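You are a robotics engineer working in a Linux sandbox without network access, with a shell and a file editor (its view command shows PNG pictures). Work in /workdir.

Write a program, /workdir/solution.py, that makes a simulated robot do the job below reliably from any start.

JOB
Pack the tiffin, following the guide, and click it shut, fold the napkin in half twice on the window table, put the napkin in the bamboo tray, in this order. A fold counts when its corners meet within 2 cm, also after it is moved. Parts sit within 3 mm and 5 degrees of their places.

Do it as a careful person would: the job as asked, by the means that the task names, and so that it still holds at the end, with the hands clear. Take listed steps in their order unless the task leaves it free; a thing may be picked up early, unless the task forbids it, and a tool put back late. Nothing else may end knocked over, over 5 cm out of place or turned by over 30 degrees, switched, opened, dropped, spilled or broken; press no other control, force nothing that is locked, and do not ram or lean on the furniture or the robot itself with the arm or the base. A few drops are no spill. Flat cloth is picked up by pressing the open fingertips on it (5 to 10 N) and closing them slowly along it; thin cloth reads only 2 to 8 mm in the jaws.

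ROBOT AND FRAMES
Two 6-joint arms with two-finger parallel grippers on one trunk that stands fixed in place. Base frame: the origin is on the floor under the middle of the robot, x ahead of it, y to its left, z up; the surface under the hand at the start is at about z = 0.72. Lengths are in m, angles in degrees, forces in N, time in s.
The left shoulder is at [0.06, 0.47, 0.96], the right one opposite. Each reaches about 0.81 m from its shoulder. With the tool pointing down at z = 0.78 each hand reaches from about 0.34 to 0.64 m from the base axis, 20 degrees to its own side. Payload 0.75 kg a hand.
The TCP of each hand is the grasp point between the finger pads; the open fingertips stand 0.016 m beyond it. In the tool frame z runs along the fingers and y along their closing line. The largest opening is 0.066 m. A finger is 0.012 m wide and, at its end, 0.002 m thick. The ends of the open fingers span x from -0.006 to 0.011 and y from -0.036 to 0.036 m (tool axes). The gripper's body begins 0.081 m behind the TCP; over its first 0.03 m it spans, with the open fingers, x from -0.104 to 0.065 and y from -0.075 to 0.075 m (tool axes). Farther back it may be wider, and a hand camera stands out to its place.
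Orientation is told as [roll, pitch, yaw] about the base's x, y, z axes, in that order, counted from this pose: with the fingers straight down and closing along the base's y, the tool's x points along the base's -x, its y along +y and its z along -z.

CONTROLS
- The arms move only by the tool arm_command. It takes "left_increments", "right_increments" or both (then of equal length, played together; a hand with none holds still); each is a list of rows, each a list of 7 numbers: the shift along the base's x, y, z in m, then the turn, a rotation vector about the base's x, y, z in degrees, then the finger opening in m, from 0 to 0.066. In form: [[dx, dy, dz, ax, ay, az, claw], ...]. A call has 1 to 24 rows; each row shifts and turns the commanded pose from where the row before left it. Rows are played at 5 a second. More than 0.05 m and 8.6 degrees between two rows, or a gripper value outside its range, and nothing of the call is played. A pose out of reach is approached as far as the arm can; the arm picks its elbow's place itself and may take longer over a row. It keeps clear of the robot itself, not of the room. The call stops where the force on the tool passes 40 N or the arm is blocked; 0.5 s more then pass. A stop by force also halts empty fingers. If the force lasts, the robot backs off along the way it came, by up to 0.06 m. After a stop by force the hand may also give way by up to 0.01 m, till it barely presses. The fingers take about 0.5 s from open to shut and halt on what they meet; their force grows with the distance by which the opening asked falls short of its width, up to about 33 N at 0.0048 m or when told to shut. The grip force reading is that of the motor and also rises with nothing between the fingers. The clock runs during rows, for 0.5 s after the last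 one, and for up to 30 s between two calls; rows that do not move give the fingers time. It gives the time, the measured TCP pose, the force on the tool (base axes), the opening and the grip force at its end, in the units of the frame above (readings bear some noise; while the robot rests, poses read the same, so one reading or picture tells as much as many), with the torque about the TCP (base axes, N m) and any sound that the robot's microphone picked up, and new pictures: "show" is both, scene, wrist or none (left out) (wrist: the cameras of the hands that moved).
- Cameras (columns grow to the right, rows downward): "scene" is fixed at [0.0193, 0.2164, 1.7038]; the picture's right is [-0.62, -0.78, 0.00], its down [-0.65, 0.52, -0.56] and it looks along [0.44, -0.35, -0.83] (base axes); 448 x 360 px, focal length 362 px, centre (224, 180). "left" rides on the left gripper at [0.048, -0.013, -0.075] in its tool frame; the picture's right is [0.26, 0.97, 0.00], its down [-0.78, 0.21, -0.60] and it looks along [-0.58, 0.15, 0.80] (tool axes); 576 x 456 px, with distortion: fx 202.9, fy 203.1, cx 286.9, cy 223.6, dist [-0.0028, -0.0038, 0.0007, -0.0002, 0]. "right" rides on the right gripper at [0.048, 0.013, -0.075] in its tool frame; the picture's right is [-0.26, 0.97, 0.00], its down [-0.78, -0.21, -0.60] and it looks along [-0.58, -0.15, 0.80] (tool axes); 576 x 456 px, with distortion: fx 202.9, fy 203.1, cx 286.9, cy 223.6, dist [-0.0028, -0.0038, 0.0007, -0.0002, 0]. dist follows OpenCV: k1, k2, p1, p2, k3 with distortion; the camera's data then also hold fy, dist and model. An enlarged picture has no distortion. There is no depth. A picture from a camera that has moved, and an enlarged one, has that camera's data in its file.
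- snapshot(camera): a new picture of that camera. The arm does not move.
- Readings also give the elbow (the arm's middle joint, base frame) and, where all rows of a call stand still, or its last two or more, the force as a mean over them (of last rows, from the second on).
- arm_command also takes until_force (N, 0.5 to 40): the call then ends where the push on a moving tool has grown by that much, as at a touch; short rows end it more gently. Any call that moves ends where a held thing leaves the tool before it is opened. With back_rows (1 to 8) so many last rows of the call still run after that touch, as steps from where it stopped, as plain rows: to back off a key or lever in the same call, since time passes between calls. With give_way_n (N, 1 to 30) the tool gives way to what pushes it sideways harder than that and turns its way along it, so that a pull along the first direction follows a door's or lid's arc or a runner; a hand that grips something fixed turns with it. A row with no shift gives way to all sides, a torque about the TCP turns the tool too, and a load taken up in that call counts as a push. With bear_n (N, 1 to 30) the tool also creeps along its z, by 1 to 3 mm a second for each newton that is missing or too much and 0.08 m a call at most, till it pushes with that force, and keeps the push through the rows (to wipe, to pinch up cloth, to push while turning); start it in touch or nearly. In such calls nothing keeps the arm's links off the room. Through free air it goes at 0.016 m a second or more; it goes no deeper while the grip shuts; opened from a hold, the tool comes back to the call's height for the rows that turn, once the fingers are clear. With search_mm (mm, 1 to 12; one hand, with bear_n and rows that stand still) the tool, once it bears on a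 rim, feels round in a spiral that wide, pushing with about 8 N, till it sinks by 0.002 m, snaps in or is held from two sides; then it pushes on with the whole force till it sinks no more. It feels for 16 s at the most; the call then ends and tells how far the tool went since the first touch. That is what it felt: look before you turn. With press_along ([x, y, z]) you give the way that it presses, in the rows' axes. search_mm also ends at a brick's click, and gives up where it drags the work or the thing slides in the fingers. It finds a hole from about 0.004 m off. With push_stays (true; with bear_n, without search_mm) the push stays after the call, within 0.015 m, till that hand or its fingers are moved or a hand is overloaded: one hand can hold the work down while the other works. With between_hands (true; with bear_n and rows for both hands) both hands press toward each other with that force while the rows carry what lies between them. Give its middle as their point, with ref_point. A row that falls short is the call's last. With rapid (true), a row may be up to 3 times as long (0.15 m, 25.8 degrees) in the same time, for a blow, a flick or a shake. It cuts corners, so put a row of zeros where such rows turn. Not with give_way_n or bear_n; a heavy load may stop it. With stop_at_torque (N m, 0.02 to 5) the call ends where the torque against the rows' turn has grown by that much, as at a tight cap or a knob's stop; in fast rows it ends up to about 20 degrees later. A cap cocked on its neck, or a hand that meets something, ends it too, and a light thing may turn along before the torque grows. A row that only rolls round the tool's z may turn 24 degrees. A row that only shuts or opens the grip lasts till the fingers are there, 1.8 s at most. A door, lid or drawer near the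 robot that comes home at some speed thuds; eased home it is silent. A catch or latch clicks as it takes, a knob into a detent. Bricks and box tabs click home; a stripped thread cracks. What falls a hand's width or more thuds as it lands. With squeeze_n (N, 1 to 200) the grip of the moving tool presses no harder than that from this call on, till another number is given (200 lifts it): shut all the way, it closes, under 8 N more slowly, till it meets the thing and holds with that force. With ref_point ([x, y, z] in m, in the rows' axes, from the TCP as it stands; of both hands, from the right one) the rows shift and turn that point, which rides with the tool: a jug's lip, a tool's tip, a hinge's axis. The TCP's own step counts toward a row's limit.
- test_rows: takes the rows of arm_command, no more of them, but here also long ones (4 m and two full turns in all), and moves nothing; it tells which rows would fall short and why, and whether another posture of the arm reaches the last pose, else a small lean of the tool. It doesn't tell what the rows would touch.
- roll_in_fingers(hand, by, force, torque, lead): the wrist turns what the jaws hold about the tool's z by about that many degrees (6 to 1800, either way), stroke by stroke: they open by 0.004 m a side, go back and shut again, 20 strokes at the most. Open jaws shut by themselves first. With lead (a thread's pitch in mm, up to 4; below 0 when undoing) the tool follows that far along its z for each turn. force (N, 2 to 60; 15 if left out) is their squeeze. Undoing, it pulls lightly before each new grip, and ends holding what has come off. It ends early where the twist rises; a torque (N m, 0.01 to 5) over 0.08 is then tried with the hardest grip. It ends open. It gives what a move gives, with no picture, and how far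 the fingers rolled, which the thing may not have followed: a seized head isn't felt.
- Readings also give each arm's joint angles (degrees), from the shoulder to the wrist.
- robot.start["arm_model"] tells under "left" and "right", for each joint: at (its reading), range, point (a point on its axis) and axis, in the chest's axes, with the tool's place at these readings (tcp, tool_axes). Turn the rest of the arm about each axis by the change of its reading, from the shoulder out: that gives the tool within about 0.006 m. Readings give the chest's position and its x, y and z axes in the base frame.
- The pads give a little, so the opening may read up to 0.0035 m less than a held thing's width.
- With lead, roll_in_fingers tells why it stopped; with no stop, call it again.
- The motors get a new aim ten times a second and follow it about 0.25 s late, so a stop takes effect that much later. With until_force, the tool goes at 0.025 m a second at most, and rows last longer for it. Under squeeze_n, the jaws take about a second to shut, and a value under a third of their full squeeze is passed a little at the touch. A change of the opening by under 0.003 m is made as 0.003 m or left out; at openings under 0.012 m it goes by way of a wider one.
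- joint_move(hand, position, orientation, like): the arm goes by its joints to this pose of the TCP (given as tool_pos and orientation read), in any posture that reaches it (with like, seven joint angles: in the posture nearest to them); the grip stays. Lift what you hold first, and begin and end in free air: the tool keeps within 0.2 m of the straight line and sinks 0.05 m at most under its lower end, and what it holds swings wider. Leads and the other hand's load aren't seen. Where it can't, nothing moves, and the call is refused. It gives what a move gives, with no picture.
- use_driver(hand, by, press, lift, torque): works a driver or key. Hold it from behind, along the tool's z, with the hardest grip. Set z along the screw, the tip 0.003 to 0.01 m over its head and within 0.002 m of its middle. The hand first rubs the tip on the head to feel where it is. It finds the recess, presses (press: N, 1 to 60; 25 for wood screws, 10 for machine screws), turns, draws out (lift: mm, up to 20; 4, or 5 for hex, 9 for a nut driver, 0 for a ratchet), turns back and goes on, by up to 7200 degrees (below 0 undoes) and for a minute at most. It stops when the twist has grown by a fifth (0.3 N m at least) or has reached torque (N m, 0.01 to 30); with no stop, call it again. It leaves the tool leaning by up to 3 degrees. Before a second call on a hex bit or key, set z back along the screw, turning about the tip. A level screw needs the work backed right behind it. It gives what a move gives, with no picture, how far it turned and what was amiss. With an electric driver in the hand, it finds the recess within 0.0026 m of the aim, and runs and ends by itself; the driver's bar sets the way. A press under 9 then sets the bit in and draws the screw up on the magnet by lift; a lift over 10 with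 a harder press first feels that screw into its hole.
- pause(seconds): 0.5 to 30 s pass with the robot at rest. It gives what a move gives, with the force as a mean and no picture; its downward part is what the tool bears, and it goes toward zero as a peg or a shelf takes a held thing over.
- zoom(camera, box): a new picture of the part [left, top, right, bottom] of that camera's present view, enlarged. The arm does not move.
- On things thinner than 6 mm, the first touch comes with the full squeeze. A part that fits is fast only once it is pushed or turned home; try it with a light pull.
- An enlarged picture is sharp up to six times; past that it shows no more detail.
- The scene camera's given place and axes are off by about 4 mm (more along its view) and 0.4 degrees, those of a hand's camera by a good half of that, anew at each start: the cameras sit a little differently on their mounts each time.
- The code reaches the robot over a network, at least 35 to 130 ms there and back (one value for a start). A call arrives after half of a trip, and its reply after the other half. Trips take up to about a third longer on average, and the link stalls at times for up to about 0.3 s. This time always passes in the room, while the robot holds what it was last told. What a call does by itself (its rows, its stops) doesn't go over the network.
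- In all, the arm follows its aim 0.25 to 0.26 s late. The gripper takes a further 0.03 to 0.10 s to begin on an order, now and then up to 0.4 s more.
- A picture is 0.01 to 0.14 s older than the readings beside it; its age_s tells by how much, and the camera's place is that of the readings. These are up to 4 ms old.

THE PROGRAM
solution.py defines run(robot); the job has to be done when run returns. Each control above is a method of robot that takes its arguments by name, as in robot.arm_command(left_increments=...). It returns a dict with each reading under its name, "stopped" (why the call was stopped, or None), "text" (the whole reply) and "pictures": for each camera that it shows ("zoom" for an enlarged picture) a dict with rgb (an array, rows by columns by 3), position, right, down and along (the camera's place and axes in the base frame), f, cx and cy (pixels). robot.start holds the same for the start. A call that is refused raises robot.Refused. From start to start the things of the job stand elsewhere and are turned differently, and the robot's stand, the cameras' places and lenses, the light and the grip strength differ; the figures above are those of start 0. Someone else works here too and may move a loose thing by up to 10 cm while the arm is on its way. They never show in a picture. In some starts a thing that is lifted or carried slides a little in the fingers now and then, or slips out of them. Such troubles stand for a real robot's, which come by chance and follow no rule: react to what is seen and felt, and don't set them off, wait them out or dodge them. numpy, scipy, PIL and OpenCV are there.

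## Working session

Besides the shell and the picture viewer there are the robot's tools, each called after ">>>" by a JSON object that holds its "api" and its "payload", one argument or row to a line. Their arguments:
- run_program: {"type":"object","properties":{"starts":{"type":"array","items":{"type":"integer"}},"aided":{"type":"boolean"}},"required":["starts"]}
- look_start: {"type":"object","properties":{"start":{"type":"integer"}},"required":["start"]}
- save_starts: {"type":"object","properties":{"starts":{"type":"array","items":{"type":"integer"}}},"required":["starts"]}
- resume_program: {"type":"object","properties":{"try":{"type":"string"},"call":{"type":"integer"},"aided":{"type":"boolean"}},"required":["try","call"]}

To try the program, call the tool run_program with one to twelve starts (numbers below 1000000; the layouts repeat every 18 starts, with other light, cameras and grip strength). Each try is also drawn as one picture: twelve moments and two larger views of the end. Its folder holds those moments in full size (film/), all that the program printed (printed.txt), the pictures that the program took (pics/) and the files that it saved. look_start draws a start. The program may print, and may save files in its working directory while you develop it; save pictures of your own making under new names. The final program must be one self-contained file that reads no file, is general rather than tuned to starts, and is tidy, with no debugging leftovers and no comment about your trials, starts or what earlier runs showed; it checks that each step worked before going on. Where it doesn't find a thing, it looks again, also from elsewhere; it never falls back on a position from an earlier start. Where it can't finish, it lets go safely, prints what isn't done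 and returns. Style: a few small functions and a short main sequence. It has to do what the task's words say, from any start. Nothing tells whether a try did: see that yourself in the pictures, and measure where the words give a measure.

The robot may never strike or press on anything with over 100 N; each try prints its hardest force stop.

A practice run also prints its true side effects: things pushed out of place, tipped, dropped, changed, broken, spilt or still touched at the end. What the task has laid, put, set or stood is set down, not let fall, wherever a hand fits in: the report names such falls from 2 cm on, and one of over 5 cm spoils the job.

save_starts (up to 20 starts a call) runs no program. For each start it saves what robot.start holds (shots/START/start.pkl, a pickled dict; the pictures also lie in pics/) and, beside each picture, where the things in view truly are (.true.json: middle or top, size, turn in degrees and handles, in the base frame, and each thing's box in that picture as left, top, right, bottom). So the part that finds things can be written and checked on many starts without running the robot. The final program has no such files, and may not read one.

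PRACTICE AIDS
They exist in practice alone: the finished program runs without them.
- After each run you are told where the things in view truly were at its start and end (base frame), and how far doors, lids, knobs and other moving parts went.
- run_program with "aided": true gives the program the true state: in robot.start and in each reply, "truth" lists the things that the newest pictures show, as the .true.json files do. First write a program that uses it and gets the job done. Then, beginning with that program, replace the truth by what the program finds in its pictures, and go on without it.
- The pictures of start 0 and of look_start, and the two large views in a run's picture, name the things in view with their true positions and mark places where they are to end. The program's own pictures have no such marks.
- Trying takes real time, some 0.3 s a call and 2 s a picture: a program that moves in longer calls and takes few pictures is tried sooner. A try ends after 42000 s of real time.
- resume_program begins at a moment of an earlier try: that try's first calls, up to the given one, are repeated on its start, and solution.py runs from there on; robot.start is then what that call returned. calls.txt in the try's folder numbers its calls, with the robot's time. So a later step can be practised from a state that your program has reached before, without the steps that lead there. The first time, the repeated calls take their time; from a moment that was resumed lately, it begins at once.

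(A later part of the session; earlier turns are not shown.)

```bash
cd /workdir; cat t_naph.py t_common.py; cat dry.py
```

```text
def napkin_hooks(d):
    L,R=d.L,d.R; d.n=0; d.ims=[]; m=lambda v:str((np.array(v)*1e3).round().astype(int).tolist()).replace(' ',''); d.stage=1; p=lambda *a:print(*a,end=' ')
    def pic(tag,q=P(.39,-.05,.76),h=.2):
        add(d.scene(q,h)['pictures']['zoom']['rgb'])
    def add(im):
        d.ims.append(cv2.resize(im[...,::-1].clip(0,255).astype(np.uint8),(280,224))); n=(len(d.ims)+4)//5
        cv2.imwrite('m.png',np.vstack([np.hstack((d.ims+[d.ims[0]*0]*5)[5*i:5*i+5]) for i in range(n)]))
    def dbg(tag,*a):
        if DRY and os.environ.get('V') and tag in('shut','hang','down','edge'): print(tag,*['%s %s q%s z%s'%(A.side[0],m(A.tip),np.degrees(A.q).round().astype(int),A.rot[:,2].round(2)) for A in (L,R)])
        if tag=='trials':
            poses,box=a; keep=let_go; s=at(np.mean([A.tip for A in poses],0),TABLE_Z)
            for side,end,way,lean in globals().get('TRIALS',[]):
                globals()['let_go']=lambda *k:None; drape(poses,box.angle+side*np.pi/2,P(*end,TABLE_Z),box.angle+side*np.pi/2,lean,.02); d.stage=2
            globals()['let_go']=keep; return
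        if DRY or tag in('above',): return
        if tag=='survey': return p('box',m(a[0].middle[:2]),m(a[0].sides),round(np.degrees(a[0].angle)))
        if tag=='slid': return p('rest',m(a[0][:2]))
        if tag=='hover': return np.linalg.norm(list(a[0].values()))>.008 and p('hov',m([v[:2] for v in a[0].values()]))
        if tag=='edge': return p('edge',m(a[2].axes@a[0]),m(a[2].axes@a[1]))
        if tag=='see':
            R_=R if d.stage==4 or R.tip[2]<.745 else L; v=d.look(R_,a[0]); a[0] in('ruck','rise','press','pre','back','g') or add(v.rgb[90:290,170:420]); c=corners(d); y=unit(at(R_.rot[:,1],0))
            if a[0]=='press': d.c0=c
            if a[0] in('press','ruck','rise','on'): return
            return p(a[0],m(np.abs((d.c0-R_.tip)@y)-np.abs((c-R_.tip)@y)))
        if tag=='span': return p('<'+' '.join('%s%+.0f,%.0f'%(A.side[0],v[0]*1e3,v[1]*1e3) for A,v in a[0].items())+'>')
        if tag=='closed': return p('up%.0f'%(a[0]*1e3))
        if tag=='pressed': return p(''.join('%s%+.0f'%(A.side[0],v*1e3) for A,v in a[0].items()))
        if tag=='shut': return p('w',*['%.1f'%(A.width*1e3) for A in a[0]])
        if tag=='lifted':
            return p('w',*['%.1f'%(A.width*1e3) for A in a[0]])
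        tag=='left' and (d.look(R if d.stage==4 else L),pic(tag,at(corners(d).mean(0),.74)+(d.stage==1)*.065*heading(a[0]),.12 if d.stage>1 else .18))
        tag=='left' or d.look(L); c=corners(d); B=np.array([heading(a[0]),heading(a[0]+np.pi/2),UP]); k=[2] if tag=='hang' else [0,1]
        if tag=='down': return
        if d.stage==1: p(tag,m([(B@(c[1]-c[2]))[k],(B@(c[0]-c[3]))[k]]))
        else: p(tag,m(((c-c.mean(0))@B.T*[-1,1,1])[[2,1,0,3]].T[[0,1,2] if tag=='hang' else [0,1]]))
        if tag=='left': print('MAX%d %d'%(d.stage,round(1e3*max(np.linalg.norm(u-q) for u in c for q in c if d.stage>1 or np.linalg.norm(u-q)<.1))),'t=%.0f'%max(R.reply['t'],L.reply['t'])); d.stage+=1
    globals().update(DEBUG=dbg,nap=lambda *a:None); d.pic=pic
    if DRY:
        y=float(os.environ.get('YAW',0)); bx=lambda p,s,a:Box(p,np.array(s),a,turn(a*UP).T[:2]); d.boxes=[bx(P(*eval(os.environ.get('AT','.4,.07')),.72),(.26,.26),y),bx(FIRST_END-.058*heading(FIRST_WAY),(.13,.26),FIRST_WAY+y/3),bx(P(.423,.058,.72),(.13,.13),SECOND_WAY-np.pi/2),bx(START_OF_WAY,(.13,.13),np.pi)]
        class Fake:
            def __init__(s,*a): pass
            def box(s,n): return d.boxes[0]
            def recentre(s,b): d.boxes=[k for k in d.boxes if k is not b]; return b.middle
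        inner=turn_napkin; globals().update(turn_napkin=lambda *a:(inner(*a),d.boxes.pop(0)),Cloth=Fake,stripes=lambda *a:0)
def park(A): A.move(*A.reaching(P(.33,np.sign(A.shoulder[1])*.3,.95),hand_pose(np.sign(A.shoulder[1])*.5)))
def napkin_steps(d,steps):
    L,R=d.L,d.R; edge=d.board[0]-.22; napkin_hooks(d); d.stage=steps[0]; tray=d.thing(d.true('bamboo tray')[0]); reds=(1,-1)
    if 1 in steps:
        box,view=survey(L,P(edge+.2,.1,TABLE_Z)); print('ph',[round(1e3*stripes(view,box.middle,a,.1)) for a in box.axes],end=' ')
        for _ in range(3):
            if line_ends(L,R,box): break
            mid=P(max(.39,edge+.16),.08,TABLE_Z); sh=mid-box.middle; slide_napkin(L,L.reaching(box.middle+.07*unit(sh),hand_pose(wrap(bearing(sh),np.pi))),sh); box,_=survey(L,mid)
        first_fold(L,R,box,reds[0]); park(L)
    if 2 in steps:
        box,_=survey(R,FIRST_END-.06*heading(FIRST_WAY),FIRST_WAY); second_fold(L,R,box,-reds[1]); park(R)
    if 3 in steps:
        box,_=survey(L,SECOND_END-.06*heading(SECOND_WAY),SECOND_WAY-np.pi/2); turn_napkin(L,box); park(L)
        box,_=survey(R,START_OF_WAY,np.pi); put_napkin(R,box,d.thing(d.true('bamboo tray')[0]))
        if not DRY: print('in tray',((corners(d).mean(0)-d.true('bamboo tray')[0]['centre'])*1e3).round())

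import pickle, os
np.set_printoptions(suppress=True,precision=3,linewidth=200)
NAME={'laddoo sweet':'laddoo','roti roll':'roti','red tiffin tin':'red tin','green tiffin tin':'green tin','yellow rice tin':'yellow tin','tiffin lid':'lid','bamboo tray':'tray'}
D=np.radians
class Dev:
    def __init__(s,robot,state=None):
        s.robot=robot; s.T=[]; s.log=[]; s.last=''
        if hasattr(robot,'arm_command'):
            inner=robot.arm_command
            def logged(**o):
                r=inner(**o); odd=[l for l in r['text'].split('\n') if l.strip() and not l.startswith(('left_','right_','chest','t:','heard: snap','left joints allow','right joints allow','stops so far'))]
                if odd and odd[0][:25]!=s.last: print('  !! t=%.1f'%r['t'],[l[:110] for l in odd])
                s.last=odd[0][:25] if odd else s.last
                return r
            robot.arm_command=logged
        if state:
            st=pickle.load(open(state,'rb')); now=robot.start; robot.start=dict(now,arm_model=st['model']); s.T=st['T']; s.board=st['board']
        s.R,s.L=Arm(robot,'right'),Arm(robot,'left'); s.note(robot.start)
        if state: s.R.offsets,s.R.mount=st['R']; s.L.offsets,s.L.mount=st['L']; s.R.opening=st.get('opening',OPEN)
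    def note(s,r):
        new=r.get('truth',[]); s.T=[o for o in s.T if o['name'] not in [n['name'] for n in new]]+new
    def look(s,arm=None,tag=''):
        arm=arm or s.R; r=s.robot.snapshot(camera=arm.side); s.note(r); s.log.append(dict(tag=tag,side=arm.side,q=arm.q.copy(),width=arm.width,pic=r['pictures'][arm.side],truth=r.get('truth'))); return View(r['pictures'][arm.side],arm)
    def scene(s,P=None,half=0.1):
        if P is None: r=s.robot.snapshot(camera='scene')
        else:
            s.sv=v=View(s.robot.snapshot(camera='scene')['pictures']['scene']) if not hasattr(s,'sv') else s.sv; u=v.project(np.array(P)); h=half*v.f/np.linalg.norm(v.pos-P)
            r=s.robot.zoom(camera='scene',box=[max(0,u[0]-h*1.25),max(0,u[1]-h),min(448,u[0]+h*1.25),min(360,u[1]+h)])
        s.note(r); return r
    def true(s,name): return [o for o in s.T if name in (NAME.get(o['name']),o['name']) and o['name']!='tray']
    def show(s,name): print('   truth',name,[(o['centre'],o.get('yaw'),o.get('tilt')) for o in s.true(name)])
    def thing(s,o):
        tb=s.true('blue board')[0]; k=NAME[o['name']]
        p=on_board(s.board,(at(o['centre'],0)-at(tb['centre'],0))@turn(D(tb['yaw']+90)*UP)); p[2]=o['foot_top_z'][0]+SHAPES[k].height
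        return Thing(k,p,D(o['yaw']+90))
    def calib(s):
        R=s.R; b=find_board(View(s.robot.start['pictures']['scene'])); V=[]
        for dx,dy,z,yaw,lean,w in [(0.02,0.17,0.98,0,-15,.066),(0.02,-0.12,0.98,0,-15,.04),(-0.03,-0.12,0.92,-70,0,.066),(-0.03,-0.02,0.92,-100,0,.04),(-0.05,0.05,0.92,80,0,.066),(0.02,0.2,0.9,20,0,.04)]:
            R.opening=w; R.move(at(b[:2]+[dx,dy],z),hand_pose(D(yaw),D(lean),D(yaw))); V.append(s.look(tag='survey'))
        s.board,n,e=calibrate(V,b); s.V=V; print('calib',n,round(e,2))
    def st(s,tag='',arm=None):
        A=arm or s.R; r=A.reply; print(tag,'pos',(A.pos*1e3).round(1),'tilt',np.degrees(A.rot[:2,2]).round(1),'F',A.force,'w',A.width,'gf',r[A.side+'_grip_force'],r['stopped'],[l for l in r['text'].split('\n') if not l.startswith(('left','right','chest','t:'))])
    def save(s):
        pickle.dump(dict(model=s.robot.start['arm_model'],T=s.T,board=s.board if hasattr(s,'board') else None,R=(s.R.offsets,s.R.mount),L=(s.L.offsets,s.L.mount),log=s.log,opening=s.R.opening),open('state.pkl','wb'))
def corners(d):
    return np.array(d.true('napkin')[0]['own_corners'])
def nap(d,tag=''):
    if not d.true('napkin'): return
    o=d.true('napkin')[0]; print('   nap',tag,(np.array(o['own_corners'])*1e3).round().astype(int).tolist(),o['top_z'],o['lies_open'])
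def calibL(d):
    L,R=d.L,d.R; V=list(d.V)
    for x,y,z,yaw in [(0.36,0.0,0.9,-90),(0.36,0.04,0.92,40)]:
        R.move(*R.reaching(np.array([x,y,z]),hand_pose(D(yaw)))); V.append(d.look(R,tag='right'))
    R.move(np.array([.3,-.42,.95]),hand_pose(0))
    for x,y,z,yaw,lean,w in [(0.36,0.02,0.96,-90,0,.066),(0.45,0.06,0.9,-120,0,.04),(0.33,-0.06,0.92,-50,15,.066),(0.33,0.08,0.95,0,0,.04),(0.38,0.12,0.86,70,0,.066)]:
        L.opening=w; L.move(np.array([x,y,z]),hand_pose(D(yaw),D(lean),D(yaw))); V.append(d.look(L,tag='left'))
    d.board,n,e=calibrate(V,d.board); print('calibL',n,round(e,2))
def mine(d,p):
    tb=d.true('blue board')[0]; p=np.array(p,float)
    return on_board(d.board,(p-at(tb['centre'],0))@turn(D(tb['yaw']+90)*UP))

def P(x,y,z): return np.array([x,y,z],float)
X,Y=P(1,0,0),P(0,1,0)
def shot(d,tag,pic=True):
    if pic: d.scene(P(.38,-.05,.75),.25)
    nap(d,tag); print('     L',(d.L.tip*1e3).round(),d.L.width,'R',(d.R.tip*1e3).round(),d.R.width,d.L.reply['stopped'] or d.R.reply['stopped'] or '')
def hook(d):
    def look(arm):
        v=d.look(arm); nap(d); return v
    globals()['look']=look
DRY=bool(os.environ.get('DRY'))
"""kinematic dry run: python3 dry.py start [state.pkl]  (runs solution.py against a perfect arm, blank pictures)"""
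import sys,pickle,copy,numpy as np,runpy,os,json
from scipy.spatial.transform import Rotation as Rot
G=runpy.run_path('solution.py'); Arm=G['Arm']
from scipy.spatial import cKDTree
def bx(x,y,z): return np.stack(np.meshgrid(*[np.linspace(a,b,int(abs(b-a)/.008)+2) for a,b in (x,y,z)]),-1).reshape(-1,3)
HAND=np.vstack([bx((.03,.065),(-.035,.035),(-.06,-.11)),bx((-.03,.03),(-.075,.075),(-.07,-.11)),bx((-.035,.035),(-.035,.035),(-.11,-.22)),bx((-.104,0),(-.03,.03),(-.081,-.11)),bx((-.16,0),(-.03,.03),(-.12,-.16)),bx((-.02,.025),(-.03,.03),(-.03,-.07))])
class Robot:
    Refused=Exception
    def __init__(s,start,state=None):
        s.start=pickle.load(open(f'/workdir/shots/{start%18}/start.pkl','rb')); s.t=0; s.calls=0
        s.start['truth']=json.load(open(f'/workdir/shots/{start%18}/pics/000_scene.true.json'))['things']
        if state:
            st=pickle.load(open(state,'rb')); s.start['arm_model']=st['model']; s.start.pop('truth')
        s.A={k:Arm(s,k) for k in('left','right')}
        if state:
            for e in st['log']: s.A[e['side']].q=e['q']
        s.cmd={k:a.forward(a.q)[:2] for k,a in s.A.items()}; s.w={k:.066 for k in s.A}; s.start.update(s.reply())
    def reply(s):
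        r=dict(stopped=None,text='',t=s.t,pictures=dict(s.start['pictures']))
        for k,a in s.A.items():
            p,R,_=a.forward(a.q); q=np.zeros(7); q[a.JOINTS]=np.degrees(a.q)
            r.update({k+'_tool_pos':p,k+'_orientation':Rot.from_matrix(R@G['DOWN_POSE']).as_euler('xyz',degrees=True),k+'_joint angles':q,k+'_width':max(s.w[k],.002),k+'_ft_force':[0,0,0],k+'_ft_torque':[0,0,0],k+'_grip_force':0})
        return r
    def arm_command(s,**o):
        s.calls+=1; n=0
        n=max(len(o.get(k+'_increments',[])) for k in s.A); assert n<=24; worst=[1,1,1]
        for i in range(n):
          pts=[a.forward(a.q)[0]+HAND@a.forward(a.q)[1].T for a in s.A.values()]; P=np.vstack(pts)
          worst=np.minimum(worst,[cKDTree(pts[0]).query(pts[1][::3],distance_upper_bound=.05)[0].min(),np.r_[1,P[P[:,2]<.9,0]].min()-.18,np.r_[1,P[P[:,1]<.28,2]].min()-.72])
          for k,a in s.A.items():
            for row in o.get(k+'_increments',[])[i:i+1]:
                assert np.linalg.norm(row[:3])<=.05 and np.linalg.norm(row[3:6])<=8.6 and 0<=row[6]<=.066,row
                p,R=s.cmd[k]; s.cmd[k]=(p+row[:3],Rot.from_rotvec(row[3:6],degrees=True).as_matrix()@R); s.w[k]=row[6]
                q=a.inverse(*s.cmd[k],a.q)
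                if q is not None: a.q=a.q+np.sign(q-a.q)*np.maximum(np.abs(q-a.q)-a.FRICTION,0)
        if (worst<[.02,.008,.008]).any(): print('  [near! call %d hands %.0f trunk %.0f table %.0f]'%(s.calls,*np.minimum(worst*1e3,99)))
        s.t+=n*.2+.6; return s.reply()
    def snapshot(s,camera): return s.reply()
    def zoom(s,camera,box): return s.reply()
r=Robot(int(sys.argv[1]),sys.argv[2] if len(sys.argv)>2 else None); os.makedirs('/tmp/dry',exist_ok=True); os.chdir('/tmp/dry')
G['run'](r); print('dry ok',r.t,r.calls)
```

```bash
cd /workdir; cat src/10_head.py src/20_arm.py src/30_view.py src/55_survey.py
```

```text
"""Pack the tiffin, fold the napkin twice and lay it in the bamboo tray."""
import re
from collections import namedtuple
from itertools import product

import cv2
import numpy as np
from scipy.ndimage import map_coordinates
from scipy.optimize import least_squares
from scipy.spatial import cKDTree
from scipy.spatial.transform import Rotation

TABLE_Z, BOARD_Z, TRAY_FLOOR = 0.720, 0.729, 0.733
BOARD_HALF = np.array([0.165, 0.300])
OPEN = 0.066
TIP = np.array([0.004, 0.0, 0.016])            # the fingertips' middle, in tool axes
UP = np.array([0.0, 0.0, 1.0])
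DOWN_POSE = np.diag([-1.0, 1.0, -1.0])


class Trouble(Exception):
    """A step that cannot be finished."""


class Mishap(Trouble):
    """Something went wrong, and the step may be tried again."""


# ---------------------------------------------------------------- geometry

def turn(vector):
    return Rotation.from_rotvec(vector).as_matrix()


def turn_between(a, b):
    """The rotation vector, in base axes, that takes orientation a to b."""
    return Rotation.from_matrix(b @ a.T).as_rotvec()


def heading(angle):
    return np.array([np.cos(angle), np.sin(angle), 0.0])


def bearing(vector):
    return np.arctan2(vector[1], vector[0])


def wrap(angle, period=2 * np.pi):
    return (angle + period / 2) % period - period / 2


def unit(v):
    return v / np.linalg.norm(v, axis=-1, keepdims=True)


def limited(vector, most):
    return vector * most / max(most, np.linalg.norm(vector))


def at(point, z):
    return np.array([point[0], point[1], z])


def gap(a, b):
    """The distance between two points on the plan."""
    return float(np.hypot(a[0] - b[0], a[1] - b[1]))


def leaning(lean, toward):
    """The turn that swings a hand's fingertips by an angle toward a bearing."""
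    return turn(lean * np.cross(heading(toward), UP))


def hand_pose(yaw, lean=0.0, toward=0.0):
    """Fingers down, turned by yaw, and then leant."""
    return leaning(lean, toward) @ turn(yaw * UP) @ DOWN_POSE


def tip_pose(tip, rot):
    """The pose of the TCP that puts the fingertips at tip."""
    return tip - rot @ TIP, rot

# ---------------------------------------------------------------- arms

class Arm:
    """One arm. Poses are true ones: the readings corrected by the calibrated joint offsets."""
    JOINTS = [0, 1, 3, 4, 5, 6]
    FRICTION = np.radians([0.27, 0.60, 0.42, 0.12, 0.18, 0.22])   # command lead that starts a joint

    def __init__(self, robot, side):
        self.robot, self.side = robot, side
        model, chest = robot.start["arm_model"][side], np.array(robot.start["chest position"])
        self.zero = np.radians(model["at"])[self.JOINTS]
        self.limits = np.radians(model["range"])[self.JOINTS]
        self.points = np.array(model["point"])[self.JOINTS] + chest
        self.axes = unit(np.array(model["axis"])[self.JOINTS])
        self.tcp = np.array(model["tcp"]) + chest
        self.tool = Rotation.from_matrix(np.transpose(model["tool_axes"])).as_matrix()
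        self.shoulder = self.points[1]
        self.offsets, self.mount, self.lead = np.zeros(6), np.zeros(6), np.zeros(6)
        self.opening = OPEN
        self.read(robot.start)

    def forward(self, q):
        """Tool position, orientation and Jacobian at joint angles q."""
        rot, shift, axes, points = np.eye(3), np.zeros(3), [], []
        for axis, point, step in zip(self.axes, self.points, turn(self.axes * (q - self.zero)[:, None])):
            axes.append(rot @ axis)
            points.append(rot @ point + shift)
            shift, rot = rot @ (point - step @ point) + shift, rot @ step
        pos = rot @ self.tcp + shift
        return pos, rot @ self.tool, np.hstack([np.cross(axes, pos - points), axes]).T

    def inverse(self, pos, rot, q):
        for _ in range(30):
            p, r, jac = self.forward(q)
            error = np.r_[pos - p, turn_between(r, rot)]
            if np.abs(error).max() < 2e-5:
                return q
            step = np.linalg.solve(jac.T @ jac + 1e-5 * np.eye(6), jac.T @ error)
            q = q + step / max(1.0, np.abs(step).max() / 0.4)
        return None

    def read(self, reply):
        self.reply = reply
        rot = Rotation.from_euler("xyz", reply[f"{self.side}_orientation"], degrees=True).as_matrix()
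        q = np.radians(reply[f"{self.side}_joint angles"])[self.JOINTS]
        pos, model_rot, jac = self.forward(q)
        error = np.r_[reply[f"{self.side}_tool_pos"] - pos, turn_between(model_rot, rot @ DOWN_POSE)]
        weight = np.array([1, 1, 1, 0.1, 0.1, 0.1])
        self.q = q + np.linalg.lstsq(np.vstack([jac * weight[:, None], 0.1 * np.eye(6)]),
                                     np.r_[error * weight, np.zeros(6)], rcond=None)[0]
        self.width, self.squeeze = reply[f"{self.side}_width"], reply[f"{self.side}_grip_force"]
        self.force = np.array(reply[f"{self.side}_ft_force"])

    @property
    def pos(self):
        return self.forward(self.q + self.offsets)[0]

    @property
    def rot(self):
        return self.forward(self.q + self.offsets)[1]

    @property
    def tip(self):
        """The middle between the fingertips."""
        return self.pos + self.rot @ TIP

    def trace(self, poses, q=None):
        """Joint readings along a list of poses, or None if the arm cannot follow them."""
        path = [(self.q if q is None else q) + self.offsets]
        for pos, rot in poses:
            path.append(self.inverse(pos, rot, path[-1]))
            if path[-1] is None or (np.abs(path[-1] - self.offsets - self.limits.T) < 0.005).any():
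                return None
        return np.array(path[1:]) - self.offsets

    def line(self, pos, rot, step=0.03):
        """Poses on the straight way from here to a pose; the wrist rolls the way that its range allows."""
        p, r = self.pos, self.rot
        goal = self.posture(pos, rot)
        roll = 0.0 if goal is None else (goal - self.q - self.offsets)[5] * (self.axes[5] @ self.tool[:, 2])
        spin = turn_between(r @ turn(roll * UP), rot)
        angle = np.linalg.norm(spin + roll * r[:, 2]) if abs(roll) < 0.3 else np.linalg.norm(spin) + abs(roll)
        count = int(max(np.linalg.norm(pos - p) / step, angle / np.radians(7))) + 1
        return [(p + (pos - p) * k, turn(spin * k) @ r @ turn(roll * k * UP)) for k in np.arange(1, count + 1) / count]

    def posture(self, pos, rot, margin=0.03):
        """The joint angles, elbow up and wrist bent, that reach a pose with this much to spare; or None."""
        q = np.array([0.0, 0.3, 1.5, 0.0, 1.2, 0.0])
        q[0] = self.axes[0, 2] * bearing(pos - 0.2 * rot[:, 2] - self.shoulder)
        _, near, jac = self.forward(q)
        q[5] = turn_between(near, rot) @ jac[3:, 5]
        q = self.inverse(pos, rot, q)
        if q is None:
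            return None
        q[5] = wrap(q[5])
        inside = (np.abs(q - self.offsets - self.limits.mean(1)) < np.ptp(self.limits, axis=1) / 2 - margin).all()
        return q if inside and q[4] > 0.15 else None

    def reaching(self, tip, rot, toward=None):
        """The pose with the fingertips at tip, leant from rot toward a bearing no more than the reach asks."""
        toward = bearing(tip - self.shoulder) if toward is None else toward
        for lean in np.arange(0, 1.0, 0.04):
            pose = tip_pose(tip, leaning(lean, toward) @ rot)
            q = self.posture(*pose, margin=0.1)
            if q is not None and q[2] > 0.7:
                return pose
        return tip_pose(tip, rot)

    def rows(self, path):
        """Increments along a joint path, each joint led by its friction; and the last aim."""
        last, rows = self.q, []
        pos, rot, _ = self.forward(last + self.lead)
        for q in path:
            self.lead = np.clip(self.lead + 8 * (q - last), -self.FRICTION, self.FRICTION)
            p, r, _ = self.forward(q + self.lead)
            shift, spin = limited(p - pos, 0.049), limited(turn_between(rot, r), 0.148)
            rows.append([*shift, *np.degrees(spin), self.opening])
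            last, pos, rot = q, pos + shift, turn(spin) @ rot
        return rows, last + self.lead

    def follow(self, poses, **options):
        return follow({self: poses}, **options)

    def move(self, pos, rot=None, step=0.03, within=None, **options):
        """Go straight to a pose; with `within`, correct until the TCP is that near."""
        rot = self.rot if rot is None else rot
        self.follow(self.line(pos, rot, step), **options)
        for _ in range(6 if within else 0):
            if np.linalg.norm(self.pos - pos) < within:
                break
            self.follow(self.line(pos, rot, step))
        return self.reply

    def grip(self, opening, rows=1, **options):
        """Take the fingers to an opening in so many rows."""
        start, self.opening = min(self.width, OPEN), opening
        return play({self: [[0] * 6 + [w] for w in np.linspace(start, opening, rows + 1)[1:]]}, **options)


def play(rows, **options):
    """Play the rows of one arm, or of both at once; "short" tells after which row an arm fell short."""
    arms = list(rows)
    for first in range(0, len(rows[arms[0]]), 24):
        increments = {f"{arm.side}_increments": rows[arm][first:first + 24] for arm in arms}
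        reply = arms[0].robot.arm_command(**increments, **options)
        short = re.search(r"out of reach.*?row (\d+)", reply["text"])
        reply["short"] = short and first + int(short[1])
        if reply["stopped"] or short:
            break
    for arm in arms:
        arm.read(reply)
    return reply


def follow(poses, **options):
    """Take one arm, or both in step, through closely spaced poses."""
    plans = {}
    for arm, way in poses.items():
        path = arm.trace(way)
        if path is None:
            raise Mishap(f"the {arm.side} arm cannot reach {np.round(way[-1][0], 3)}")
        plans[arm] = arm.rows(path)
    reply = play({arm: rows for arm, (rows, _) in plans.items()}, **options)
    for arm, (_, aim) in plans.items():
        arm.lead = np.clip(aim - arm.q, -1.3 * arm.FRICTION, 1.3 * arm.FRICTION) * (not reply["stopped"] and not reply["short"])
    if reply["stopped"]:
        raise Mishap(reply["stopped"])
    if reply["short"] and len(poses) > 1 and any(np.linalg.norm(arm.pos - way[reply["short"] - 1][0]) > 0.015 for arm, way in poses.items()):
        raise Mishap("the hands cannot keep in step")
    if reply["short"] and reply["short"] < len(way):
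        return follow({arm: way[reply["short"]:] for arm, way in poses.items()}, **options)
    return reply


def sweep(ways, step=0.02):
    """Take one arm, or both in step, through poses that may lie far apart."""
    last, poses = [(arm.pos, arm.rot) for arm in ways], {arm: [] for arm in ways}
    for goals in zip(*ways.values()):
        legs = [(pos, rot, goal[0] - pos, turn_between(rot, goal[1])) for (pos, rot), goal in zip(last, goals)]
        count = 1 + int(max(max(np.linalg.norm(shift) / step, np.linalg.norm(spin) / 0.11) for *_, shift, spin in legs))
        for arm, (pos, rot, shift, spin) in zip(ways, legs):
            poses[arm] += [(pos + shift * k, turn(spin * k) @ rot) for k in np.arange(1, count + 1) / count]
        last = goals
    return follow(poses)


def settle(goals, within=0.002):
    """Bring one hand, or both, to rest at poses."""
    for _ in range(5):
        sweep({arm: [goal] for arm, goal in goals.items()})
        if all(np.linalg.norm(arm.pos - pos) < within for arm, (pos, _) in goals.items()):
            break

# ---------------------------------------------------------------- pictures

# One finger in tool axes, y counted outward from the jaw's face: its outline, and the
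# three straight edges that the hand camera sees against the room.
FINGER_PARTS = ([(0.009, 0, 0.016), (-0.001, 0, 0.016), (0.009, 0.002, 0.016),
                 (-0.023, 0.004, -0.055), (0.019, 0.003, -0.036), (0.019, 0.021, -0.036)],
                [(0.026, 0.003, -0.041), (0.026, 0.028, -0.041), (-0.021, 0.004, -0.05), (0.026, 0.006, -0.06),
                 (0.026, 0.028, -0.06), (-0.018, 0.005, -0.078), (0.018, 0.028, -0.074)])
FINGER_EDGES = np.array([[(-0.0011, -0.0006, 0.0144), (-0.0209, 0.0045, -0.0447)],
                         [(0.0087, -0.0003, 0.0153), (-0.0005, -0.0007, 0.0144)],
                         [(0.0083, 0.0018, 0.0155), (0.0170, 0.0168, -0.0247)]])


def finger_points(points, side, width):
    return (np.asarray(points) + [0, width / 2, 0]) * [1, side, 1]


class View:
    """A picture without distortion, and the true place of its camera."""

    def __init__(self, picture, arm=None):
        self.f, self.middle = picture["f"], np.array([picture["cx"], picture["cy"]]) - 0.5
        rgb = np.asarray(picture["rgb"], np.float32)
        if picture.get("dist") is not None:
            lens = [np.array([[self.f, 0, self.middle[0]], [0, fy, self.middle[1]], [0, 0, 1]])
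                    for fy in (picture.get("fy", self.f), self.f)]
            rgb = cv2.undistort(rgb, lens[0], np.array(picture["dist"], float), None, lens[1])
        self.rgb = cv2.GaussianBlur(rgb, (0, 0), 0.7)
        self.pos = np.array(picture["position"], float)
        self.rot = Rotation.from_matrix(np.transpose([picture[k] for k in ("right", "down", "along")])).as_matrix()
        self.free = np.zeros(rgb.shape[:2], np.float32)
        self.free[3:-3, 3:-3] = 1
        self.layers = np.dstack([self.tints(), 0.5 * self.warmth(), 0.25 * np.log(self.light() + 20)])
        self.arm = arm
        if arm:
            self.q, self.width = arm.q, arm.width
            pos, rot, _ = arm.forward(self.q)
            self.seat = (self.pos - pos) @ rot, rot.T @ self.rot
            self.place(arm.offsets, arm.mount)
            for side in (-1, 1):
                for part in FINGER_PARTS:
                    self.hide(self.from_tool(finger_points(part, side, self.width)), self.f / 50)

    def place(self, offsets, mount):
        self.tcp, self.tool, _ = self.arm.forward(self.q + offsets)
        self.pos = self.tcp + self.tool @ (self.seat[0] + mount[:3])
        self.rot = self.tool @ turn(mount[3:]) @ self.seat[1]

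    def from_tool(self, points):
        return self.tcp + points @ self.tool.T

    def project(self, points):
        local = (points - self.pos) @ self.rot
        return self.f * local[..., :2] / np.maximum(local[..., 2:], 1e-3) + self.middle

    def ground(self, pixels, z):
        """Where the rays of these pixels meet the level z."""
        flat = (np.asarray(pixels) - self.middle) / self.f
        rays = np.concatenate([flat, np.ones_like(flat[..., :1])], -1) @ self.rot.T
        return self.pos + rays * (z - self.pos[2]) / np.minimum(rays[..., 2:], -1e-3)

    def hide(self, points, margin=0):
        """Mark what lies behind the hull of these points as not seen."""
        hull = cv2.convexHull(np.int32(np.clip(self.project(points), -3000, 3000)))
        cv2.fillConvexPoly(self.free, hull, 0)
        cv2.polylines(self.free, [hull], True, 0, 1 + int(2 * margin))

    def light(self):
        return self.rgb.mean(2)

    def warmth(self):
        """From about -0.3 (the board) over 0 (steel) and 0.4 (wood) to 0.7 (a laddoo)."""
        return (self.rgb[..., 0] - self.rgb[..., 2]) / (self.rgb[..., 0] + self.rgb[..., 2] + 10)

    def tints(self):
        """Red against blue and green against both, in units of the light around."""
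        red, green, blue = np.moveaxis(self.rgb, 2, 0)
        around = cv2.blur(self.light(), (31, 31)) + 30
        return np.dstack([(red - blue) / around, (2 * green - red - blue) / around])


def look(arm):
    """A new view from a hand's camera."""
    return View(arm.robot.snapshot(camera=arm.side)["pictures"][arm.side], arm)


def overview(robot, centre, half):
    """An enlarged view from the scene camera of what lies this near to a point."""
    scene = View(robot.start["pictures"]["scene"])
    pixels = scene.project(centre + half * np.array([heading(a) for a in np.arange(8) * np.pi / 4]))
    size = scene.rgb.shape[1::-1]
    box = [*np.clip(pixels.min(0), 0, size), *np.clip(pixels.max(0), 0, size)]
    return View(robot.zoom(camera="scene", box=[float(side) for side in box])["pictures"]["zoom"])


def sample(image, pixels):
    """An image's values at pixels of any shape; zero outside it."""
    if image.ndim == 3:
        return np.stack([sample(image[..., k], pixels) for k in range(image.shape[2])], -1)
    return map_coordinates(image, [pixels[..., 1], pixels[..., 0]], order=1)


def normals(pixels, inside):
    """Unit normals of a convex outline in a picture, pointing away from a pixel inside."""
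    along = np.gradient(pixels, axis=0)
    across = unit(along[:, ::-1] * [1, -1] + 1e-9)
    return across * np.sign(((pixels - inside) * across).sum(1, keepdims=True))


def find_edges(image, pixels, outward, reach, least):
    """The steepest step within reach of each pixel along its normal, and whether it is clear.

    A grey image has to rise outward. In a view's layers any change counts, but growing light less.
    """
    steps = np.arange(-reach - 1.5, reach + 1.6, 0.5)
    profile = sample(image, pixels[:, None] + outward[:, None] * steps[:, None])
    rise = profile[:, 4:] - profile[:, :-4]
    if rise.ndim == 3:
        rise[..., -1] = np.minimum(rise[..., -1], 0.4 * rise[..., -1])
        rise = np.linalg.norm(rise, axis=2)
    best, rows = rise[:, 1:-1].argmax(1) + 1, np.arange(len(pixels))
    before, peak, after = rise[rows, best - 1], rise[rows, best], rise[rows, best + 1]
    shift = steps[best + 2] + 0.25 * (after - before) / np.maximum(2 * peak - before - after, 1e-6)
    clear = (peak > least) & (peak >= np.maximum(before, after))
    return pixels + outward * np.where(clear, shift, 0)[:, None], clear


def finger_marks(view, reach):
    """Points on the fingers' edges in tool axes, the pixels that show them, and their normals."""
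    points, found, across, light = [], [], [], view.light()
    for side in (-1, 1):
        inside = view.project(view.from_tool(finger_points((0.002, 0.003, -0.005), side, view.width)))
        for (a, b), count in zip(FINGER_EDGES, (10, 4, 10)):
            edge = finger_points(a + (b - a) * np.linspace(0.2, 0.8, count)[:, None], side, view.width)
            pixels = view.project(view.from_tool(edge))
            outward = normals(pixels, inside)
            pixels, clear = find_edges(np.sqrt(light), pixels, outward, reach, 1.0)
            points.append(edge[clear]), found.append(pixels[clear]), across.append(outward[clear])
    return np.vstack(points), np.vstack(found), np.vstack(across)


# Per view: its place from the board's middle, its height, the hand's turn and lean in degrees, the opening.
BOARD_VIEWS = [(0.02, 0.17, 0.98, 0, -15, 0.066), (0.02, -0.12, 0.98, 0, -15, 0.04), (-0.03, -0.12, 0.93, -70, 0, 0.066),
               (-0.03, -0.02, 0.93, -100, 0, 0.04), (-0.05, 0.05, 0.93, 80, 0, 0.066), (0.02, 0.2, 0.92, 20, 0, 0.04)]
MORE_VIEWS = [(0.08, 0.3, 0.94, 30, 10, 0.066), (0.0, 0.3, 0.94, -40, 0, 0.066), (0.1, 0.05, 0.94, 0, 0, 0.066),
              (-0.08, 0.05, 0.94, 0, 0, 0.066), (0.03, -0.25, 0.94, -20, 0, 0.066)]


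def survey_board(arm, board, places=BOARD_VIEWS):
    views = []
    for x, y, z, yaw, lean, arm.opening in places:
        rot = hand_pose(*np.radians([yaw, lean, yaw]))
        arm.move(*arm.reaching(at(board[:2] + [x, y], z) + rot @ TIP, rot))
        views.append(look(arm))
    return views


def take_stock(arm):
    """Find the board, calibrate the arm on it, and find all things there; give also the views."""
    board = find_board(View(arm.robot.snapshot(camera="scene")["pictures"]["scene"]))
    views = survey_board(arm, board)
    bench = Bench(arm, calibrate(views, board)[0])
    for places in ([], MORE_VIEWS):
        more, bench.things = survey_board(arm, bench.board, places), []
        for kind, shape in SHAPES.items():
            bench.things += bench.search(kind, views + more, bench.board[:2] + [0.02, 0.05], (0.29, 0.45), bench.things)[:shape.count]
        missing = [kind for kind, shape in SHAPES.items() if len(bench.all(kind)) < shape.count]
        if not missing:
            return bench, views
    raise Trouble(f"not all is to be found: {', '.join(missing)}")


def park(arm):
    """Take a hand up and out of the other's way."""
    side, arm.opening = np.sign(arm.shoulder[1]), OPEN
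    if arm.tip[2] < 0.92:
        arm.move(*arm.reaching(at(arm.tip, 0.93), arm.rot))
    arm.move(*arm.reaching(np.array([0.31, 0.33 * side, 0.95]), hand_pose(0.5 * side)))


def retire(arm):
    """Let go of anything still held just over the table, and park."""
    try:
        if arm.opening < 0.005 and 0.0005 < arm.width:
            arm.robot.arm_command(**{f"{arm.side}_increments": [[0, 0, -0.02, 0, 0, 0, 0]] * 16}, until_force=12)
            arm.read(arm.robot.pause(seconds=0.5))
            arm.grip(min(arm.width + 0.015, OPEN), 3)
            lift_off([arm], 0.016)
        park(arm)
    except (Trouble, arm.robot.Refused) as trouble:
        print(f"The {arm.side} hand is not parked ({trouble})")


# Per view: its place, the hand's turn and lean in degrees, the opening.
TABLE_VIEWS = {"right": [(0.36, 0.0, 0.9, -90, 0, 0.066), (0.36, 0.04, 0.92, 40, 0, 0.066)],
               "left": [(0.36, 0.02, 0.96, -90, 0, 0.066), (0.45, 0.06, 0.9, -120, 0, 0.04), (0.33, -0.06, 0.92, -50, 15, 0.066),
                        (0.33, 0.08, 0.95, 0, 0, 0.04), (0.38, 0.12, 0.86, 70, 0, 0.066)]}


def calibrate_both(left, bench, views):
    """Calibrate the arms together, on the board and on the napkin's checks."""
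    for arm in (bench.arm, left):
        views = views + survey_board(arm, np.zeros(3), TABLE_VIEWS[arm.side])
        park(arm)
    bench.board = calibrate(views, bench.board)[0]
```

View /workdir/runs/111/m.png

```text
The path /workdir/runs/111/m.png does not exist. Please provide a valid path.
```

```bash
cd /workdir; ls runs | tail -8; ls runs/111_start28; cat runs/111_start28/printed.txt
```

```text
107_start19
108_start18
108_start19
108_start23
108_start28
109_start28
110_start28
111_start28
calls.txt
film
film.png
m.png
pics
printed.txt
solution.py
state.pkl
{'HI': 0.12} edge [450,295,720] 0.0 [np.float32(0.03700124), np.float32(0.0024029734)]
start c0 [437,150,722] [2,-1,1] c1 [521,-96,721] [3,0,1] L [381,279,902] w 65.5 61.6 
slid c0 [413,314,721] [1,-2,1] c1 [426,55,721] [3,-1,1] L [414,311,796] w 65.5 61.6 
over [19,17]
before c0 [413,314,721] [1,-2,1] c1 [426,55,721] [3,-1,1] L [400,337,718] w 25.5 61.6 
in c0 [413,314,721] [1,-2,1] c1 [426,55,721] [3,-1,1] L [398,306,718] w 25.5 61.6 
shut c0 [414,308,734] [1,0,0] c1 [427,58,721] [2,-2,1] L [401,300,726] w 1.9 61.6 
held [[-13,-2,-11],[-14,-2,-11]]
up c0 [419,284,745] [1,-1,-1] c1 [426,59,721] [3,-2,1] L [405,285,728] w 1.8 61.6 
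pressR c0 [420,283,745] [1,-1,-1] c1 [427,60,721] [3,-2,1] L [405,285,728] w 1.8 39.6 
lag [-12,9,1] [3,-1,2] [2. 9. 8.] lag [-2,-1,1] [-1,-2,4] [-5. -2.  8.] lag [5,-7,2] [-1,-1,6] [-10. -10.   7.] lag [1,-2,3] [2,-2,8] [-11. -10.   7.] lag [3,-1,3] [1,-2,8] [-1.  1.  8.] 
back c0 [404,177,751] [2,0,-2] c1 [523,-22,721] [4,-2,1] L [394,176,733] w 1.8 39.6 
axis -59.840068601873405
overE c0 [404,177,747] [2,0,-2] c1 [523,-22,721] [4,-2,1] L [394,175,730] w 1.8 33.6 
pressE c0 [403,178,747] [3,0,-2] c1 [521,-22,721] [4,-2,1] L [394,175,730] w 1.8 33.8 
shutE c0 [403,178,747] [2,0,-2] c1 [509,-20,721] [4,-2,1] L [394,175,730] w 1.8 1.8 
  !! t=241.5 ['stopped in row 15 (right hand): the arm was blocked (hand on the other arm); the commanded pose is now the mea']
TROUBLE stopped in row 15 (right hand): the arm was blocked (hand on the other arm); the commanded pose is now the measured one
```

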